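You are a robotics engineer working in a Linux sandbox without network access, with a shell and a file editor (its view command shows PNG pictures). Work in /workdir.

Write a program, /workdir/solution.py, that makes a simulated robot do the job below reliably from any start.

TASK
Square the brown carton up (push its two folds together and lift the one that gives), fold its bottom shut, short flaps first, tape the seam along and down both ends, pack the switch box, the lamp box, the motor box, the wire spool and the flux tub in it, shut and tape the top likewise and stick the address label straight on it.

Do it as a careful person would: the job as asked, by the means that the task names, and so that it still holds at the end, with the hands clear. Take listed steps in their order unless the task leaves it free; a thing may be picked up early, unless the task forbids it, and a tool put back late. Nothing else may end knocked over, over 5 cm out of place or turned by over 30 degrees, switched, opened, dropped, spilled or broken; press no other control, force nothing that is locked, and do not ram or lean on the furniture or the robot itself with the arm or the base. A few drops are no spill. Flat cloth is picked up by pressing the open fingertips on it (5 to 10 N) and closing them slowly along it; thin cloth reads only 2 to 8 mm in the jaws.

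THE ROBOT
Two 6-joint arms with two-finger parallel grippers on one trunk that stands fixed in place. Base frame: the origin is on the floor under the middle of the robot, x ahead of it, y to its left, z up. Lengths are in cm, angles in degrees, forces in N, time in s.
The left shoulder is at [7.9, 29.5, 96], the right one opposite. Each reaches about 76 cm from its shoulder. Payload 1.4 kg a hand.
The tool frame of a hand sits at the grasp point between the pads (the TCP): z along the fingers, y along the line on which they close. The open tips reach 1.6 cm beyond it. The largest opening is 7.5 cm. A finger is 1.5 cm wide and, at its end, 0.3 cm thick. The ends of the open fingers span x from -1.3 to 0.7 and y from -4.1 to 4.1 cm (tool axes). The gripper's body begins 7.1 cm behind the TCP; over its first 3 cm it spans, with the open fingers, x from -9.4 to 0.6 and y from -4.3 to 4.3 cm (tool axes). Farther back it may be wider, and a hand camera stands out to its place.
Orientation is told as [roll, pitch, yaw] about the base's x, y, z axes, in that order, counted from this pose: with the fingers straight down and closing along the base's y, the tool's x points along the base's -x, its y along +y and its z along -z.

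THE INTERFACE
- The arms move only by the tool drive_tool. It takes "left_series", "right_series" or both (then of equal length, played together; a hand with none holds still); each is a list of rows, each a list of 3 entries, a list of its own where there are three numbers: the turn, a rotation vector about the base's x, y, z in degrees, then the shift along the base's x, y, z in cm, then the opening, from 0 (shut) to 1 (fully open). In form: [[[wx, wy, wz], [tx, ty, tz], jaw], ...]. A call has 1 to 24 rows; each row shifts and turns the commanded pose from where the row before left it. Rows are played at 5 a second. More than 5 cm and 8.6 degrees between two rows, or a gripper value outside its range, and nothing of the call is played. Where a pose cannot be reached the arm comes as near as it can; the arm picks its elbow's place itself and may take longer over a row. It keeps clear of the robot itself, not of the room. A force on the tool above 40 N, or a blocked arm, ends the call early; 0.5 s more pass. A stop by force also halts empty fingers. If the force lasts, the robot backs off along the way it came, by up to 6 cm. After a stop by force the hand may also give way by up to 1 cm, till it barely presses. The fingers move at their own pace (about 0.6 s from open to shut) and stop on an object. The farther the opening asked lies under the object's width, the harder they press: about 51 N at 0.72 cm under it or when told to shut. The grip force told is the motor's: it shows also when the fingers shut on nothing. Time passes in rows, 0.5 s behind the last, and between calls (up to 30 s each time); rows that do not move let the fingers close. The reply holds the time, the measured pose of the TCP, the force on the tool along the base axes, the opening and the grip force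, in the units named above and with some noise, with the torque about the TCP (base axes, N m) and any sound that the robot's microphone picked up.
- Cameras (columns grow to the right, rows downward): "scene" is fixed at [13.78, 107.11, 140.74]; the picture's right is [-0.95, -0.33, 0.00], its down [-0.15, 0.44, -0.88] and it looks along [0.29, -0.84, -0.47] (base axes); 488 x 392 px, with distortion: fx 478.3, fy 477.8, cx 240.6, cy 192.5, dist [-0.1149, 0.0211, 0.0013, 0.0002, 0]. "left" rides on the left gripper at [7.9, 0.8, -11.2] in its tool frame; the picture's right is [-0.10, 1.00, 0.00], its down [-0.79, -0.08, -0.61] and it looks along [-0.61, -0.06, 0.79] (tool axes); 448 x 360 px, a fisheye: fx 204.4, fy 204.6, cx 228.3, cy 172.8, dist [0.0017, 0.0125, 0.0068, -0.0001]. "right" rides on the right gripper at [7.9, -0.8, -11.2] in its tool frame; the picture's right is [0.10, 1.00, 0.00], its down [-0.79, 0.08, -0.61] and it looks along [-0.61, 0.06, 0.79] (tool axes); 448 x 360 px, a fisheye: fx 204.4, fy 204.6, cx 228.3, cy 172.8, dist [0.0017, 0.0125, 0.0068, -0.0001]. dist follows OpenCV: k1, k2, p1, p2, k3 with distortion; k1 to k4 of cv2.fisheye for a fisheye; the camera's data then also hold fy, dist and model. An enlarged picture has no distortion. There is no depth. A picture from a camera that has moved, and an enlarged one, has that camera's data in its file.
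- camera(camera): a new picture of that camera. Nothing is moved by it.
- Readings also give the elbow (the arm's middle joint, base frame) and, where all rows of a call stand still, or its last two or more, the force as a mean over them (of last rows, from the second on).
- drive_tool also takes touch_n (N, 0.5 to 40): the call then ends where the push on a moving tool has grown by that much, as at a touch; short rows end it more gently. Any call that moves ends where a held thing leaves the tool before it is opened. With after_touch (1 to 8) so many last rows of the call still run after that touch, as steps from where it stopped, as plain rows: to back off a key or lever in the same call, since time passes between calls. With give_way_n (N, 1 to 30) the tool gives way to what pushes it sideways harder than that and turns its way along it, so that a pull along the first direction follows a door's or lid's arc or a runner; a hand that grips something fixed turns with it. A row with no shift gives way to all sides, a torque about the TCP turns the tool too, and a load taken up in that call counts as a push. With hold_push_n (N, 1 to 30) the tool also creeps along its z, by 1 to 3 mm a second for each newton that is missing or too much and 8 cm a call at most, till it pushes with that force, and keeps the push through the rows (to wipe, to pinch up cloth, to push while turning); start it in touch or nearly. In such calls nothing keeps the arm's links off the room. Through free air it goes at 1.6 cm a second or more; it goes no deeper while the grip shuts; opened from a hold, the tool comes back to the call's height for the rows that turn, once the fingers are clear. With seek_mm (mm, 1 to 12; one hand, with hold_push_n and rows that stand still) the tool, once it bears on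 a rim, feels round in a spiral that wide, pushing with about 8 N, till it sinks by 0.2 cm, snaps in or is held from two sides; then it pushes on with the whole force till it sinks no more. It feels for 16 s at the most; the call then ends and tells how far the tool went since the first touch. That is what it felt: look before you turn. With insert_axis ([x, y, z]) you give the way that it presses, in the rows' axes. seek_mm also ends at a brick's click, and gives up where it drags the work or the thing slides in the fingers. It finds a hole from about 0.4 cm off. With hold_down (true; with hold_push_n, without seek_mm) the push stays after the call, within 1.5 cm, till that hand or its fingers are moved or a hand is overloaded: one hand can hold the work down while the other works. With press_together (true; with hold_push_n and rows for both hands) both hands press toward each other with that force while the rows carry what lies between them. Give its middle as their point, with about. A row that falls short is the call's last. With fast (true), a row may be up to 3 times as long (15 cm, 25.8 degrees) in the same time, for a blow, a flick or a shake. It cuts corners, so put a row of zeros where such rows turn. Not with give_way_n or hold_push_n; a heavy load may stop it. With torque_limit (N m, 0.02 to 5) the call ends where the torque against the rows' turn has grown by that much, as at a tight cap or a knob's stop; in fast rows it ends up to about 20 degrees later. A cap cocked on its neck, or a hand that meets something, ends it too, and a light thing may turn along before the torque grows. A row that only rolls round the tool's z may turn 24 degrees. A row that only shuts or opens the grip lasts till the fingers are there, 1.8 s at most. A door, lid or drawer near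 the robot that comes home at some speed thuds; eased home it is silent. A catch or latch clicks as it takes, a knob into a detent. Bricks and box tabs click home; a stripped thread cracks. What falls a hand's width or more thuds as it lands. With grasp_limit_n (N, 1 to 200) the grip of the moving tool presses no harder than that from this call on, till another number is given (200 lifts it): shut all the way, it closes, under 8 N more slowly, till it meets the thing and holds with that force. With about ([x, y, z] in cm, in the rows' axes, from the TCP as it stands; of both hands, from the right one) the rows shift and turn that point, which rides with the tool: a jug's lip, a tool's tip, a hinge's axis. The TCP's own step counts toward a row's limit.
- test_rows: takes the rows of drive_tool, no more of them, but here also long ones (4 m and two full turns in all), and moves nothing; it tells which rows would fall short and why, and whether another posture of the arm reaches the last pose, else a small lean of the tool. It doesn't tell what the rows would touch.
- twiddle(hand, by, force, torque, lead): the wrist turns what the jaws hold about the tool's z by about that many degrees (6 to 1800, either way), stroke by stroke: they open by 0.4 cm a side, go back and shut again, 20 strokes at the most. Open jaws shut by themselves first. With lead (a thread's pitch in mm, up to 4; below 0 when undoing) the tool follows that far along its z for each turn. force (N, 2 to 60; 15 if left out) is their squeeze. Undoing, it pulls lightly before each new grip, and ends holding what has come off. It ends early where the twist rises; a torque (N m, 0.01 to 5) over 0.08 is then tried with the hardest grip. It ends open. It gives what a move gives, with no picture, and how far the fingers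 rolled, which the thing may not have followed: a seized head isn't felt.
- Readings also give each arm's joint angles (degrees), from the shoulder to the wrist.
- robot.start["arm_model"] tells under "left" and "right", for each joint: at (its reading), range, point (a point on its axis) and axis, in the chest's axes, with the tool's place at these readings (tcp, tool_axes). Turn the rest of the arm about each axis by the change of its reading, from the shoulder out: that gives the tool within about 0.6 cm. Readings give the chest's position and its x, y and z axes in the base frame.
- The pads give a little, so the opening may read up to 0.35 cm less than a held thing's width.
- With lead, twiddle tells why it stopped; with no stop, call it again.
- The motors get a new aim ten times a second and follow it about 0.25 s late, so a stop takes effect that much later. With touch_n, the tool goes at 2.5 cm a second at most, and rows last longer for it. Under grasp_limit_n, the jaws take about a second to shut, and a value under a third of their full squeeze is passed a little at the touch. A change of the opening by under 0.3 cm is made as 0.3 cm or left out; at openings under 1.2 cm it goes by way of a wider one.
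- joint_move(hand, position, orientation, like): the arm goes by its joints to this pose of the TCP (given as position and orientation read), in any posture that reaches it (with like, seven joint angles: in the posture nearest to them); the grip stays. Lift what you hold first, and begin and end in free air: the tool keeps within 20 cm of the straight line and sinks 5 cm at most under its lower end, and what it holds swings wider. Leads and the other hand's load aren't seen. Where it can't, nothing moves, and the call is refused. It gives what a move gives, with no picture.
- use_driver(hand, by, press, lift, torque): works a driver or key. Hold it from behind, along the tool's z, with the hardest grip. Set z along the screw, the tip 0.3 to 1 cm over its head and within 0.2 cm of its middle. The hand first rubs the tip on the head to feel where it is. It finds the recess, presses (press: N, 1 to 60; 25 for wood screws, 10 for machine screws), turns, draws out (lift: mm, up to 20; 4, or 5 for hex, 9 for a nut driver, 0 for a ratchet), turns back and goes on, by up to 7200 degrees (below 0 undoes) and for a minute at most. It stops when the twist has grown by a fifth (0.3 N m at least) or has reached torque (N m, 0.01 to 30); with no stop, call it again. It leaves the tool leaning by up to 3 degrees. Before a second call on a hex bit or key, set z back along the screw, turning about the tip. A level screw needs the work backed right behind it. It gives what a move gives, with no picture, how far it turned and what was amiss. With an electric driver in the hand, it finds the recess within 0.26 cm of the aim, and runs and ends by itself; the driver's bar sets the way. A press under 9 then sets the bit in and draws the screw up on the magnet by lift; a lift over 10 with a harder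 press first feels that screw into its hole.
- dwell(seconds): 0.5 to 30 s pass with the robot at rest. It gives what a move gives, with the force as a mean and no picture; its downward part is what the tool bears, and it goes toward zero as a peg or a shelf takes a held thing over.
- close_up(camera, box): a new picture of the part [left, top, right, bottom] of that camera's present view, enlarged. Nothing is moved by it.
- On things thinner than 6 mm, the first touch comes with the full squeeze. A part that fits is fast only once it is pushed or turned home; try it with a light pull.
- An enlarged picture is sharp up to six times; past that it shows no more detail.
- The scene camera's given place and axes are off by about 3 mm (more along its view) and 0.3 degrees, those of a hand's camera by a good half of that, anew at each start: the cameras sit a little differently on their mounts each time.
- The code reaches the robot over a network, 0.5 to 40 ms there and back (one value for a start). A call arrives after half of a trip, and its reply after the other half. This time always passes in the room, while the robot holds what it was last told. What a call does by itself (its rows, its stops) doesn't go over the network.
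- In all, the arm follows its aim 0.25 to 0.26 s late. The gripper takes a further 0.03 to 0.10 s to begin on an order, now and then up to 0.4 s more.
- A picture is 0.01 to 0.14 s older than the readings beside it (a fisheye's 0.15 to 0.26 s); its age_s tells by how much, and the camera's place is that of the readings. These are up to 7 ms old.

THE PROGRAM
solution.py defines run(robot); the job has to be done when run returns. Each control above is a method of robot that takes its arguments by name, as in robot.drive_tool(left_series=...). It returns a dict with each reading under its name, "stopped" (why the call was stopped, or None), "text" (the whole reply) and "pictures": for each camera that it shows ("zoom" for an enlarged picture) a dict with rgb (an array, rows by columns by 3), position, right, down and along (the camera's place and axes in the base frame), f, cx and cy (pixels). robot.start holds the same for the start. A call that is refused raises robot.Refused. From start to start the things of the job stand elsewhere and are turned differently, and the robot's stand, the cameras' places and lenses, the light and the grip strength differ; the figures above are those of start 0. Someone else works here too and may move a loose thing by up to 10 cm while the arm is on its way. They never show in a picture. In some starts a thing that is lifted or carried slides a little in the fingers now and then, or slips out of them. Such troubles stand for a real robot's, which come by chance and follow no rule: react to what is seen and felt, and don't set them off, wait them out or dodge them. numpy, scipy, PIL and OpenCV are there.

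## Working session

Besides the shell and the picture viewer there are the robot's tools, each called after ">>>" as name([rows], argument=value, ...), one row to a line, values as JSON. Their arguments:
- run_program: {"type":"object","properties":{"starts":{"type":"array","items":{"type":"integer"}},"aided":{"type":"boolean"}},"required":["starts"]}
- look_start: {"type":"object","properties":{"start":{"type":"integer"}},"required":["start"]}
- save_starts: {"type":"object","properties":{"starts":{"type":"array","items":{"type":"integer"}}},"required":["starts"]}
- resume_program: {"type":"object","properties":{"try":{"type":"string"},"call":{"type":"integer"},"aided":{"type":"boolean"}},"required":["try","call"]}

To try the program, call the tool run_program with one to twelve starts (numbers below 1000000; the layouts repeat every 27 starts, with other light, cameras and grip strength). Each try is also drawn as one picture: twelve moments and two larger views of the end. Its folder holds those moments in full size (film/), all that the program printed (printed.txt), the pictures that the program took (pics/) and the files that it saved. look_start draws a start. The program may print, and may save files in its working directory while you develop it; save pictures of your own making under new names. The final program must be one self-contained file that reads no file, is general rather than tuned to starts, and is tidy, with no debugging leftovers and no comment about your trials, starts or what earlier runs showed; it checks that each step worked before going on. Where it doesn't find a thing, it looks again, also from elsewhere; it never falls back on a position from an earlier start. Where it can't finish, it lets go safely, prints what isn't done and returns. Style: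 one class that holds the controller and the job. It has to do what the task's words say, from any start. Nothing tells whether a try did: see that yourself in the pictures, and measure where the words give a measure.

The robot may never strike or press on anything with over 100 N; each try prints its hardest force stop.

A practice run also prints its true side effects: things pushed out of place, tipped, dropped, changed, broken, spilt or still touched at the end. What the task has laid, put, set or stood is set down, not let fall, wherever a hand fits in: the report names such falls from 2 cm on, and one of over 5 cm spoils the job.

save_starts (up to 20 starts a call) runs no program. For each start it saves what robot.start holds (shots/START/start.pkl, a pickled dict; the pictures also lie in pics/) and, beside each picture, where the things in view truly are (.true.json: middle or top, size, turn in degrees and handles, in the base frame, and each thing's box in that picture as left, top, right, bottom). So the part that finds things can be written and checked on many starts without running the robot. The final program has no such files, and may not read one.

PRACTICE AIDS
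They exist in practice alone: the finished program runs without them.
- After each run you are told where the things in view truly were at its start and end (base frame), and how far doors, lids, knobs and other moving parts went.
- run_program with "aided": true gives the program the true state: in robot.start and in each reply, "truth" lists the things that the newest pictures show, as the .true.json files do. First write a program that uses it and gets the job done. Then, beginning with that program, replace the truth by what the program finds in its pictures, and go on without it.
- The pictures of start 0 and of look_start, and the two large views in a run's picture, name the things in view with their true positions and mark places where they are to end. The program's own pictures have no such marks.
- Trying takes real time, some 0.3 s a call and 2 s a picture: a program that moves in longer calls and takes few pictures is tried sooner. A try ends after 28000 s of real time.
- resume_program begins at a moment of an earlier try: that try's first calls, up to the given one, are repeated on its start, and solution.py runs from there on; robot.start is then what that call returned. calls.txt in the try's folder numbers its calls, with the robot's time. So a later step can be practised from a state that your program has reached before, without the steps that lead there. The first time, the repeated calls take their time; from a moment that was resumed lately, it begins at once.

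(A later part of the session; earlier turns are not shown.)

```bash
cd /workdir; wc -l src/*.py; cat src/e_carton.py
```

```text
  238 src/a_geo.py
  156 src/b_cam.py
  120 src/c_fit.py
  119 src/d_things.py
  114 src/devrun.py
   91 src/e_carton.py
   83 src/f_plan.py
  795 src/g_job.py
   40 src/lib.py
 1756 total


# ---------------------------------------------------------------- the opened carton

# Its walls and flaps: the short ones at the left and right end of the seam, the near and the far long one.
L, R, N, F = range(4)
HALF_WALL = np.array([7.85, 7.85, 10.85, 10.85])
FLAP, OPEN_DEPTH, SHUT_DEPTH = 7.5, 18.7, 11.55


def carton(x, y, yaw, skew=0, flaps=(0, 0, 0, 0), depth=OPEN_DEPTH, lying=False):
    """A carton with the middle of its upper (if lying: nearer) rim over x, y; a flap's angle is 0 when straight, 90 when shut."""
    return SimpleNamespace(numbers=np.array([x, y, yaw, skew, *flaps], float), depth=depth, lying=lying)


def rim(box, numbers=None):
    """The frame in the middle of the rim: x along the seam, y to the far wall, z out of the carton."""
    x, y, yaw = (box.numbers if numbers is None else numbers).T[:3]
    return flat(x, y, yaw) @ (pose([0, 0, 7.85], spin(0, 90)) if box.lying else pose([0, 0, box.depth]))


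def hinges(box, numbers=None):
    """Frames on the four hinges (x along, y outward, z along the wall), and those of the flaps on them."""
    numbers = box.numbers if numbers is None else numbers
    skew = spin(2, -numbers[..., 3])
    H = np.stack([pose([-10.67, 0, -.4], skew) @ turn(2, 90), pose([10.67, 0, -.4], skew) @ turn(2, -90),
                  pose(-7.67 * skew[..., 1], spin(2, 180)), pose(7.67 * skew[..., 1])], -3)
    H = rim(box, numbers)[..., None, :, :] @ H
    return H, H @ turn(0, numbers[..., 4:])


def plates(box, numbers=None):
    out = []
    for wall, flap, half in zip(*hinges(box, numbers), HALF_WALL):
        out += placed_blocks(wall, [block(-half, half, -.18, .18, -box.depth, 0)]) + placed_blocks(flap, [block(.5 - half, half - .5, -.18, .18, 0, FLAP)])
    return out


def flap_axes(box, k, angle):
    return hinges(box)[0][k] @ turn(0, angle)


def carton_lines(box, numbers):
    """The edges of the walls, then those of each flap."""
    walls, flaps = hinges(box, numbers)
    parts = [[], []]
    for k, half in enumerate(HALF_WALL):
        foot, side = .4 * (k < N) - box.depth, half - (.5 if k < N else .15)
        parts[0].append(carried(walls[..., k, :, :], outline([(-half, .15, -.4), (-half, .15, foot), (half, .15, foot)], 1.2, False)))
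        parts[1].append(carried(flaps[..., k, :, :], outline([(-side, 0, 0), (-side, 0, FLAP), (side, 0, FLAP), (side, 0, 0)])))
    return [np.concatenate(parts[0], -2)] + parts[1]


def flap_angle(views, box, numbers, k):
    """The angle at which a flap fits the views best; one that is hidden stays as it was thought to be."""
    angles, scores = np.arange(-90, 131, 4.), []
    for angle in angles:
        guess = np.r_[numbers[:4 + k], angle, numbers[5 + k:]]
        lines, solids = carton_lines(box, guess)[1 + k], plates(box, guess)
        scores.append(sum(((agreement(v, lines, .25) - .2) * in_sight(v, lines[:, :3], solids)).sum() for v in views))
    return angles[np.argmax(scores - np.minimum(np.abs(angles - box.numbers[4 + k]), 25) / 4)]


def fit_carton(views, box, doubt, worked=()):
    """The carton's numbers as the views show them, and how well they fit; the flaps that were worked on may stand anyhow."""
    def settle(guess, doubt, blurs, tries, pull):
        return fit(views, lambda g: np.concatenate(carton_lines(box, g), -2), guess, doubt, lambda g: plates(box, g), blurs, pull, tries)

    loose = box.depth == OPEN_DEPTH and box.numbers[4:6].min() < 70
    numbers, _ = settle(box.numbers, [doubt, doubt, 2 + 3 * doubt, 2.5 * loose, 0, 0, 0, 0], (.5 + .5 * doubt, .5 + .25 * doubt, .5, .3, .3), int(500 * doubt), .005)
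    for k in worked:
        numbers[4 + k] = flap_angle(views, box, numbers, k)
    return settle(numbers, [.3, .3, 1, 1.5 * loose, *(3 * (k in worked) for k in range(4))], (.3, .2, .15, .15, 0, 0), 400, .005)


def tape_shown(views, box):
    """The share that is seen to be taped of the seam and of the way down each end."""
    ways = [grid(np.linspace(-10, 10, 21), [0], [.2])] + [grid([10.9 * s], [0], np.linspace(-1, -3.5, 6)) for s in (-1, 1)]
    S, shares = rim(box), []
    for way in ways:
        taped = np.zeros((2, len(way)), bool)
        for view in views:
            P = app(S, way + np.array([-.6, .6, -5, 5])[:, None, None] * Y)
            seen = in_sight(view, P, plates(box))
            tone = np.log(sample(cv2.blur(view.rgb, (3, 3)), project(view, P)) + 10)
            warmth = tone[..., 0] - tone[..., 2]
            if seen[2:].any():
                taped |= seen[:2] & (warmth[:2] > 1.2 * np.median(warmth[2:][seen[2:]]))
                if DEBUG: DEBUG.append((warmth[:2] / np.median(warmth[2:][seen[2:]]) * seen[:2]).min(0))
        shares.append(taped.all(0).mean())
    return np.array(shares)
```

```bash
cd /workdir; sed -n 1,420p src/g_job.py
```

```text
# ---------------------------------------------------------------- the job's measures

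REST = np.array([-25, -5, 105, 66, 88, -15.])
SURVEY = np.array([[-47, 0, 102, 69, 87, -17], [2, 15, 112, 61, 135, 74], [44, 29, 94, 17, 131, 68], [43, -1, 133, 4, 99, 54], [34, 48, 55, 53, 84, 22],
                   [28, 21, 70, 64, 81, 2], [59, 38, 74, 52, 122, -19], [-11, 26, 79, 75, 90, -101], [24, 35, 81, 69, 34, -73], [-21, 24, 91, 69, 53, -77],
                   [-34, -11, 139, 24, 47, -52], [-29, -51, 151, 25, 83, -35], [17, 28, 88, 64, 115, 13], [20, 39, 65, 78, 83, 25], [-16, 18, 74, 77, 87, -16]], float)
NO_LOAD = np.zeros((0, 4))
WORK_YAW = -35

# The tape gun's frame lies in its middle plane, x along the handle to the head.
GUN_MIDDLE = pose([0, 0, 2.9])
GUN_WEIGHT = 4.5
ROLLER = np.array([14.1, -5, 0])
GUN_BALLS = np.array([(x, -1.7, 0, 1.8) for x in range(-14, 0, 3)] + [(*p[:3], 3.3) for p in circle(3.6, 1, 0, 2.4, 6)]
                     + [(x, y, z, 1.4) for x, y in ((14.1, -5), (12.5, -3.3), (10, -3.5)) for z in (-1.6, 1.4)])
GUN_LINES = np.vstack([circle(3.6, 1, 5.45, r, n) for r, n in ((5.4, 50), (3.8, 50), (3.6, 50))] + [oblong(-15.35, -2.35, -2.8, -.6, 4.3, .3)])
CARRYING_GRASP = pose([-7.2, -1.72, -.5], zy(spin(1, 80) @ X, Y))
TAPING_GRASP = pose([-4.6, -1.72, -.5], zy(spin(1, 85) @ X, -Y))

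# The roller's way in the rim's frame: x, z, the handle's lean, the push along x and along z.
TAPE_START = [(12.6, -5.3, -20, 0, 0), (12.05, -5.3, -20, -6, 0), (12.05, -3, -20, -6, 0), (12.05, -.5, -20, -3, 0), (12.05, 2, -20, -2, 0), (9.2, 2, -20, 0, 0)]
TAPE_FIRST_HALF = [(9.2, 1.3, -20, 0, -3), (9.2, 1.3, -20, 0, -7), (6.5, 1.3, -20, 0, -7), (4, 1.3, -20, 0, -7), (.5, 1.3, -20, 0, -7)]
TAPE_SECOND_HALF = [(-2, 1.3, -5, 0, -7), (-5, 1.3, 15, 0, -7), (-8, 1.3, 30, 0, -7), (-10.2, 1.3, 45, 0, -6), (-11.2, 1.3, 48, 0, -2), (-13, 1, 50, 0, 0),
                    (-13, -1, 52, 0, 0), (-12.1, -1, 52, 5, 0), (-12.1, -3, 52, 5, 0), (-12.1, -5.6, 52, 5, 0)]

# How the hands stand, in the rim's frame, while the short flaps are at these angles, and for other work on the flaps.
SHORT_ANGLES = [20, 115, 160]
SHORT_STANCES = {'left': [zy([.73, 0, -.67], Y), zy([.63, 0, -.77], Y), zx([.12, -.18, -.98], [-.99, .1, -.14])],
                 'right': [zx([-.17, .62, -.77], [.08, -.8, -.6]), zx([-.45, .45, -.77], [.1, -.86, -.5]), zx([-.05, .28, -.95], [.83, -.5, -.2])]}
LONG_STANCES = {'left': zx([.6, -.45, -.62], [-.7, -.1, -.6]), 'right': zx([.2, .7, -.7], [-.3, -.6, -.7])}
SPREAD_STANCES = {'left': zx([.02, .24, -.97], [.17, -.96, -.24]), 'right': zx([.17, .56, -.81], [-.29, -.76, -.59])}
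TIP_STANCES = {'left': zy(spin(2, -60) @ spin(1, 26) @ X, -Z), 'right': zy(spin(2, 70) @ spin(1, 42) @ X, Z) @ spin(2, -30)}
END_HOLD = spin(1, -35) @ DOWN
SIDE_HOLD = zx([.22, -.6, -.77], [.26, -.72, .64])

# For each thing in the order of packing: its place on the carton's floor, and how the hand should lean to put it there.
SLOTS = {'flux tub': (.6, 2.7, 8), 'wire spool': (-4.2, -2.8, 0), 'switch box': (-5.6, 2.9, -3), 'motor box': (2.8, -2.8, 20), 'lamp box': (6.4, 2.8, 33)}
PINCH_DEPTH = 1.6


def gun_on_carton(S, x, z, lean):
    """The gun's pose with its roller at x, z over the seam."""
    axes = spin(1, -lean) @ np.column_stack([-Z, X, -Y])
    return S @ pose([x, 0, z] - axes @ ROLLER, axes)


def fit_grasp(view, T, grasp):
    """The tool's pose on the gun as the camera of the hand at T shows it, and how well that fits."""
    def seat(g):
        return pose(g[..., :3], spin(1, g[..., 3])) @ inv(grasp)

    def model(g):
        return carried(T @ seat(g) @ inv(GUN_MIDDLE), GUN_LINES)

    best, score = fit([view], model, np.zeros(4), [.4, .08, .3, 6], blurs=(.4, .3, .2, .1, .05, 0, 0), tries=500)
    return inv(seat(best)), score


def label_grasp(slant, pitch, twist, back=0):
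    """The tool's pose on the label's free end, in the frame of the label's feeder."""
    axes = spin(1, pitch) @ spin(0, twist) @ zy(spin(2, slant) @ X, -Z)
    return tip_pose([-4.5, 0, 7.5] + 1.5 * spin(1, pitch)[:, 0], axes, TIP + Z * back)


def load_balls(T, balls):
    return np.c_[app(T, balls[:, :3]), balls[:, 3]]


def area_round(T, reach):
    return T[0, 3] - reach, T[0, 3] + reach, T[1, 3] - reach, T[1, 3] + reach


class Packer:
    """Drives the two arms and does the job."""

    def __init__(self, robot):
        self.robot, self.now = robot, dict(robot.start)
        self.aim = {hand: self.read(hand) for hand in HANDS}
        self.jaw = dict.fromkeys(HANDS, 0.0)
        self.load = dict.fromkeys(HANDS, NO_LOAD)
        self.error = dict.fromkeys(HANDS, 0 * ERROR_SIZES)
        self.gain = dict.fromkeys(HANDS, 1.0)
        self.mount, self.places, self.fixed = {}, {}, []
        self.box = self.grasp = self.spot = self.flat_spot = self.gun_home = self.gun_spot = self.edge = None

    # ------------------------------------------------------------ readings

    def call(self, control, **arguments):
        reply = getattr(self.robot, control)(**arguments)
        self.now.update(reply)
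        return reply

    def read(self, hand):
        return pose(self.now[hand + '_position'], rpy(*self.now[hand + '_orientation']))

    def tool(self, hand):
        return true_tool(hand, joints(hand, self.read(hand))[0], self.error[hand])

    def tip(self, hand, tip=TIP):
        return app(self.tool(hand), tip)

    def width(self, hand):
        return self.now[hand + '_width']

    def posture(self, hand):
        return joints(hand, self.tool(hand))[0]

    def reach(self, hand, T):
        """Joint angles for true poses, and how far the motors then are from their limits."""
        Q, margin = joints(hand, T)
        motors = Q - joint_error(hand, Q, self.error[hand])
        return Q, np.minimum(margin + 2, np.minimum(motors - LIMITS[:, 0], LIMITS[:, 1] - motors).min(-1))

    def balls(self, hand, width=None):
        return np.vstack([hand_balls(hand, self.width(hand) if width is None else width), self.load[hand]])

    def arm(self, hand):
        return arm_balls(hand, self.posture(hand), self.balls(hand))

    def things(self, *but):
        return [box for name, T in self.places.items() if name not in but for box in placed_blocks(T, THINGS[name].blocks)]

    def room(self, *but):
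        return BODY + [BENCH] + self.fixed + self.things(*but) + (plates(self.box) if self.box and 'carton' not in but else [])

    # ------------------------------------------------------------ moving

    def play(self, goals, step, rest=0, shortfalls=4, **options):
        """Moves the hands in step through these poses, given as the arms read them."""
        track, owner = {hand: [self.aim[hand]] for hand in goals}, []
        for k in range(max(map(len, goals.values()))):
            legs = {hand: (track[hand][-1], way[min(k, len(way) - 1)]) for hand, way in goals.items()}
            size = max(max(norm(B[:3, 3] - A[:3, 3]) / step, norm(rvec(B @ inv(A))) / min(8, 3 + 1.5 * step)) for A, B in legs.values())
            n = int(size) + 1
            owner += [k] * n
            for hand, (A, B) in legs.items():
                track[hand] += [blend(A, B, (i + 1) / n) for i in range(n)]
        owner += owner[-1:] * rest
        for first in range(0, len(owner), 24):
            part = {hand: (way + way[-1:] * rest)[first:first + 25] for hand, way in track.items()}
            rows = {hand + '_series': [[rvec(B @ inv(A)).tolist(), (B - A)[:3, 3].tolist(), float(self.jaw[hand])] for A, B in zip(way, way[1:])]
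                    for hand, way in part.items()}
            reply = self.call('drive_tool', **rows, **options)
            short = {hand: int(row) for hand, row in re.findall(r'(left|right) hand out of reach.*?row (\d+)', reply['text'])}
            row = min(short.values(), default=24)
            for hand, way in part.items():
                self.aim[hand] = self.read(hand) if hand in short or reply['stopped'] and not short else way[min(row, len(way) - 1)]
            if short and shortfalls and all(norm((self.read(hand) - part[hand][min(row, len(part[hand]) - 1)])[:3, 3]) < 4 for hand in short):
                done = owner[first + row - 1] + 1
                if done <= owner[-1]:
                    self.play({hand: way[min(done, len(way) - 1):] for hand, way in goals.items()}, step, rest, shortfalls - 1, **options)
                return
            if short or reply['stopped']:
                raise RuntimeError('an arm was stopped: %s' % (reply['stopped'] or 'out of reach'))

    def drive(self, ways, step=3.0, rest=0):
        """Moves the hands in step through these true poses."""
        self.play({hand: [reading_for(hand, T, self.error[hand]) for T in np.reshape(way, (-1, 4, 4))] for hand, way in ways.items()}, step, rest)

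    def nudge(self, hand, shift, step=2.0):
        self.drive({hand: shifted(self.tool(hand), shift)}, step)

    def grip(self, hand, jaw, **options):
        self.jaw[hand] = jaw
        self.play({hand: [self.aim[hand]]}, 1, 3, **options)

    def arrive(self, hand, T, step=1.5):
        """Moves straight to T and takes up what the soft joints lack."""
        self.drive({hand: T}, step)
        for _ in range(2):
            off, twist = (T - self.tool(hand))[:3, 3], rvec(T @ inv(self.tool(hand)))
            if norm(off) < .2 and norm(twist) < 1:
                break
            A = self.aim[hand]
            self.play({hand: [pose(A[:3, 3] + np.clip(off, -1, 1), rmat(np.clip(twist, -4, 4)) @ A[:3, :3])]}, step)

    def swing(self, hand, way, aim=lambda T: T, step=4.5):
        """Moves through these joint angles."""
        poses = [tool_at(hand, q) for a, b in zip(way, way[1:]) for q in between(a, b, 1)]
        kept = poses[:1]
        for T, after in zip(poses[1:], poses[2:]):
            if norm((after - kept[-1])[:3, 3]) > .95 * step or norm(rvec(after @ inv(kept[-1]))) > 7.5:
                kept.append(T)
        self.play({hand: [aim(T) for T in kept + poses[-1:]]}, step, 1)

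    def travel(self, hand, T, jaw=None):
        """Moves to T round whatever is in the way."""
        if jaw is not None:
            self.jaw[hand] = jaw
        balls, boxes, other = self.balls(hand, max(self.width(hand), 7.5 * self.jaw[hand])), self.room(), self.arm(OTHER[hand])
        goal, margin = self.reach(hand, T)
        for room in (2.5, 1.2):
            way = margin > -3 and route(self.posture(hand), goal, lambda Q: clearance(hand, Q, balls, boxes, other), room)
            if way:
                return self.swing(hand, way, lambda T: reading_for(hand, self.bearing(hand, T), self.error[hand]), 3 if len(self.load[hand]) else 4.5)
        raise RuntimeError('no way is free for the %s hand' % hand)

    def retire(self, *hands):
        for hand in hands or HANDS:
            self.travel(hand, tool_at(hand, REST))

    def bearing(self, hand, T, push=0 * Z):
        """The aim for T that makes up for the weight of a held gun and for its roller's push."""
        if hand == 'left' or self.grasp is None:
            return T
        G = T @ inv(self.grasp)
        return loaded(hand, T, (Z * GUN_WEIGHT, G[:3, 3]), (push, app(G, ROLLER)))

    def lead(self, contact, stages, push, low, high):
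        """Leads both fingertips through contact(hand, stage), a tool pose and axes; where one trails, its push grows within bounds."""
        push, stages = dict.fromkeys(HANDS, np.array(push, float)), [np.broadcast_to(s, 2) for s in stages]
        for start, end in zip(stages, stages[1:]):
            ways = {hand: [contact(hand, s) for s in np.linspace(a, b, 4)[1:]] for hand, a, b in zip(HANDS, start, end)}
            self.drive({hand: [loaded(hand, T, (axes @ push[hand], app(T, TIP))) for T, axes in way] for hand, way in ways.items()}, 1)
            for hand, way in ways.items():
                T, axes = way[-1]
                push[hand] = np.clip(push[hand] + 1.6 * (app(T, TIP) - self.tip(hand)) @ axes, low, high)

    def upright_fingers(self, hand, points, width=0):
        """The steepest orientation in which the fingertips get to all these points with ease."""
        angles, axes = orientations(np.arange(-90, 91, 15), np.arange(-10, 46, 5), [-10, 0, 10])
        Q, margin = self.reach(hand, tip_pose(np.asarray(points)[:, None], axes))
        ease = np.minimum(margin.min(0), 14) / 3 - np.abs(angles) @ [.005, .05, .08]
        best = np.argsort(-ease)[:60]
        gap = clearance(hand, Q[:, best], self.balls(hand, width), BODY + self.fixed + self.things('flat carton')).min(0)
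        return axes[best[np.argmax(ease[best] + 2 * np.minimum(gap, 2))]]

    # ------------------------------------------------------------ seeing

    def see(self, hand):
        picture = self.call('camera', camera=hand)['pictures'][hand]
        view = make_view(picture, hand, self.read(hand), joints(hand, self.read(hand))[0])
        place_views([view], self.error)
        (own, radii), (other, others) = (arm_balls(h, self.posture(h), hand_balls(h, self.width(h))) for h in (hand, OTHER[hand]))
        view.free = free_pixels(view, np.vstack([own, other]), np.r_[radii, others + .7])
        view.rgb = (view.rgb * self.gain[hand]).astype(np.float32)
        self.mount[hand] = view.mount
        return view

    def look(self, hand, target, far, azimuths=range(-180, 180, 30), elevations=(55, 70, 85)):
        """A picture of the target from the best of these directions."""
        G = grid(azimuths, elevations, np.arange(-180, 180, 20))
        back = spin(2, G[:, 0]) @ spin(1, -G[:, 1])
        T = pose(target + far * back[..., 0], back @ spin(1, -90) @ spin(2, G[:, 2]) @ spin(0, -24)) @ inv(self.mount[hand])
        Q, margin = self.reach(hand, T)
        ease = np.minimum(margin, 15) / 4 - norm((Q - self.posture(hand)) * JOINT_LEVERS) / 25
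        best = np.argsort(-ease)[:150]
        gap = clearance(hand, Q[best], self.balls(hand), self.room(), self.arm(OTHER[hand]))
        self.travel(hand, T[best[np.argmax(ease[best] + 2 * np.minimum(gap, 3.5))]])
        return self.see(hand)

    def find(self, name, hand):
        """Looks for a thing round its last place, from several sides if need be."""
        last, views = self.places[name], []
        size = norm(THINGS[name].lines[:, :2]).max()
        for azimuths, far in ((range(-180, 180, 30), 22), (range(90, 180, 15), 26), (range(-180, -89, 15), 28)):
            views.append(self.look(hand, app(last, Z * THINGS[name].level), far + .6 * size, azimuths))
            T = locate(views, name, area_round(last, size + 14), last[2, 3])
            if T is not None:
                self.places[name] = T
                return T
        raise RuntimeError('the %s is not to be seen' % name)

    def still_there(self, name, hand):
        """Checks a thing's place from where the hand hovers; if it is gone, finds it anew."""
        last = self.places[name]
        T = locate([self.see(hand)], name, area_round(last, norm(THINGS[name].lines[:, :2]).max() + 3), last[2, 3])
        if T is not None and norm((T - last)[:2, 3]) < .8 and abs(wrap(yaw_of(T) - yaw_of(last), 180)) < 6 + 90 * (len(THINGS[name].yaws) == 1):
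            return True
        self.find(name, hand)
        return False

    def carton_views(self, hands):
        middle = app(rim(self.box), -Z * (5.6 if self.box.lying else 1))
        return [self.look(hand, middle, 32, SIDE[hand] * np.arange(80, 171, 15), (35, 45, 55)) for hand in hands]

    def measure_carton(self, hands=HANDS, doubt=1.0):
        self.carton_views(hands)

    def survey(self):
        """Looks the bench over with both hands, learns the arms' errors from the pictures and finds the things."""
        views = []
        for hand in HANDS:
            self.swing(hand, [self.posture(hand), SURVEY[0]])
        for hand in HANDS:
            for a, b in zip(SURVEY, SURVEY[1:]):
                self.swing(hand, [a, b])
                views.append(self.see(hand))
            self.swing(hand, [SURVEY[-1], SURVEY[0] if hand == 'left' else REST])
        self.error, matched = calibrate(views)
        if matched < 300:
            raise RuntimeError('the pictures of the bench do not agree')
        for hand in HANDS:
            own = [view for view in views if view.hand == hand]
            plan = plan_view(own, (35, 80, -60, 60), TABLE, 1)
            self.gain[hand] = WOOD / np.median(plan.rgb[plan.free > 0], 0)
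            for view in own:
                view.rgb = (view.rgb * self.gain[hand]).astype(np.float32)
        self.edge, end = bench_edges(views)
        self.fixed = [block(-50, 150, end - 20, end, 0, 200)]
        areas = {'board': (50, 95, -45, 55), 'tray': (18, 80, 5, 70), 'flat carton': (15, 80, -35, 50), 'tape gun': (18, 78, -55, 10), 'label': (25, 80, -70, -10)}
        for name in [*areas, *SLOTS]:
            area, floor = (areas[name], TABLE) if name in areas else (area_round(self.places['tray'], 24), TABLE + .4)
            T = locate(views, name, area, floor)
            self.places[name] = flat(np.mean(area[:2]), np.mean(area[2:]), 0, floor) if T is None else T
            if T is None:
                self.find(name, 'left' if self.places[name][1, 3] > 0 else 'right')
        beyond_tray = self.places['tray'][1, 3] + 19
        self.fixed.append(block(self.edge, 120, beyond_tray, 120, TABLE, TABLE + 9))
        self.gun_home = self.places['tape gun']
        self.share_out_bench()

    def share_out_bench(self):
        """Chooses where the carton is squared, where it then stands and where the gun lies in between."""
        boxes = self.fixed + self.things('flat carton', 'tape gun')
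        flat_room, standing_room = [block(-18, 18, -13.1, 13.1, 0, 1), block(-28, 27, -3, 9.5, 0, 1)], [block(-11.5, 11.5, -10, 13, 0, 1), block(0, 20, -3, 3, 0, 1)]
        spots = []
        for blocks, best, yaw in ((flat_room, (45.5, 0), -90), (standing_room, (max(43, self.edge + 11.5), 0), WORK_YAW)):
            G = grid(span(best[0], 2, 1), span(best[1], 16, 1), [yaw])
            spots.append(G[np.argmin(cramping(flat(*G.T), blocks, boxes, 3) + np.abs(G[:, :2] - best) @ [.6, .3])])
        self.flat_spot, self.spot = spots
        way = slide_way(place_of(self.places['flat carton']), self.flat_spot, flat_room[:1], boxes)
        taken = [box for place in way[::4] for box in placed_blocks(flat(*place), flat_room[:1])]
        taken += placed_blocks(flat(*self.flat_spot), flat_room) + placed_blocks(flat(*self.spot), [block(-15, 15, -13, 13, 0, 1)])
        T = flat(*grid(np.arange(self.edge, 60, 1.5), np.arange(-75, -15, 1.5), np.arange(-120, 61, 7.5)).T)
        Q, margin = self.reach('right', np.array([shifted(T @ GUN_MIDDLE @ grasp, Z * up) for up in (0, 7) for grasp in (CARRYING_GRASP, TAPING_GRASP)]))
        footing = app(T, [[-3, -3, 0], [-3, 3, 0], [11, -5, 0], [8, 4, 0]])[..., 0].min(-1) - self.edge
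        fit_for = np.flatnonzero((margin.min(0) > 3) & (footing > 1))
        score = np.minimum(margin.min(0)[fit_for], 12) / 4 + np.minimum(footing[fit_for], 3) / 2
        score -= cramping(T[fit_for], THINGS['tape gun'].blocks, boxes + taken, 3)
        best = np.argsort(-score)[:200]
        gap = clearance('right', Q[:2, fit_for[best]], hand_balls('right', 6), BODY + boxes).min(0)
        self.gun_spot = T[fit_for[best[np.argmax(score[best] + np.minimum(gap, 3))]]]

    # ------------------------------------------------------------ the tape gun

    def take_gun(self, grasp):
        for _ in range(4):
            G = flat(*place_of(self.find('tape gun', 'right'))) @ GUN_MIDDLE
            self.travel('right', shifted(G @ grasp, 7 * Z), .8)
            if not self.still_there('tape gun', 'right'):
                continue
            self.arrive('right', G @ grasp)
            self.grip('right', 0, grasp_limit_n=200)
            if 1.8 < self.width('right') < 3.6:
                self.grasp = inv(G) @ self.tool('right')
                self.load['right'] = load_balls(inv(self.grasp), GUN_BALLS)
                del self.places['tape gun']
                return self.drive({'right': self.bearing('right', shifted(G @ self.grasp, 5 * Z))}, 1.5)
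            self.grip('right', .8)
            self.nudge('right', 7 * Z)
        raise RuntimeError('the tape gun cannot be grasped')

    def put_gun(self, place):
        T = flat(*place_of(place)) @ GUN_MIDDLE @ self.grasp
        self.travel('right', shifted(T, 5 * Z))
        self.drive({'right': [self.bearing('right', shifted(T, .7 * Z)), T]}, 1)
        self.grip('right', .8)
        self.grasp, self.load['right'], self.places['tape gun'] = None, NO_LOAD, place
        self.nudge('right', 7 * Z)

    def clear_gun_away(self):
        """Lays the gun out of the carton's way, turned so that the hand can take it from the other side for taping."""
        self.take_gun(CARRYING_GRASP)
        self.put_gun(self.gun_spot)

    def put_gun_back(self):
        self.take_gun(CARRYING_GRASP)
        self.put_gun(self.gun_home)

    # ------------------------------------------------------------ opening the carton

    def slide_flat(self):
        """Draws the flat carton with two fingertips to where both folds can be reached."""
        for attempt in range(6):
            self.retire('right')
            start = place_of(self.find('flat carton', 'left'))
            way = slide_way(start, self.flat_spot, THINGS['flat carton'].blocks, self.fixed + self.things('flat carton'))
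            if (np.abs(way[0] - way[-1]) < np.array([2, 1.2, 5]) * (1 + attempt / 3)).all():
                return
            way = way[np.abs(way[:, 2] - way[0, 2]) < 55]
            T = flat(*way.T)
            middle = T[len(T) // 2]
            points = {hand: app(T, app(inv(middle), middle[:3, 3] + [-2, 9 * SIDE[hand], .7])) for hand in HANDS}
            axes = {hand: self.upright_fingers(hand, points[hand][::4]) for hand in HANDS}
            for hand in HANDS:
                self.travel(hand, tip_pose(points[hand][0] + 4 * Z, axes[hand]), 0)

            def contact(hand, s):
                return tip_pose([np.interp(s, range(len(way)), p) for p in points[hand].T], axes[hand]), np.eye(3)

            count = int(max(norm(np.diff(p, axis=0)).sum() for p in points.values()) / 3) + 2
            self.lead(contact, [0, 0, *np.linspace(0, len(way) - 1, count)[1:], len(way) - 1], -7 * Z, [-6, -6, -7], [6, 6, -7])
            self.drive({hand: shifted(self.tool(hand), 5 * Z) for hand in HANDS})
            self.places['flat carton'] = T[-1]
        raise RuntimeError('the flat carton does not slide')

    def push_folds(self):
        """Pushes the two folds together, lifts the one that gives and bends it past square, since it springs back."""
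        K = flat(*place_of(self.places['flat carton']))
        yaw, along = yaw_of(K) + 90, K[:3, 0]
        tips = {'left': TIP - .15 * Y, 'right': TIP + .9 * Y}
        fold_x = {'left': -18, 'right': 18}

        def stance(hand, angle):
            if hand == 'left':
                return rpy(-np.interp(angle, [60, 90, 112], [26, 34, 51]), 0, yaw)
            return rpy(22 + .3 * min(angle, 90) - .3 * max(angle - 118, 0), -.15 * min(angle, 90), yaw)

        def beside(hand, out, z):
            return tip_pose(app(K, [fold_x[hand] - SIDE[hand] * out, 0, z]), stance(hand, 0), tips[hand])

        for hand, jaw in zip(HANDS, (0, .2)):
            self.travel(hand, beside(hand, 1.4, 4), jaw)
        self.drive({hand: beside(hand, 1.4, -.8) for hand in HANDS}, .8, 2)
        clear = {hand: self.tip(hand, tips[hand])[2] - TABLE + .3 for hand in HANDS}
        self.drive({hand: [beside(hand, out, clear[hand]) for out in (1.4, -1)] for hand in HANDS}, .6, 1)
        found = {hand: self.tip(hand, tips[hand]) for hand in HANDS}
```

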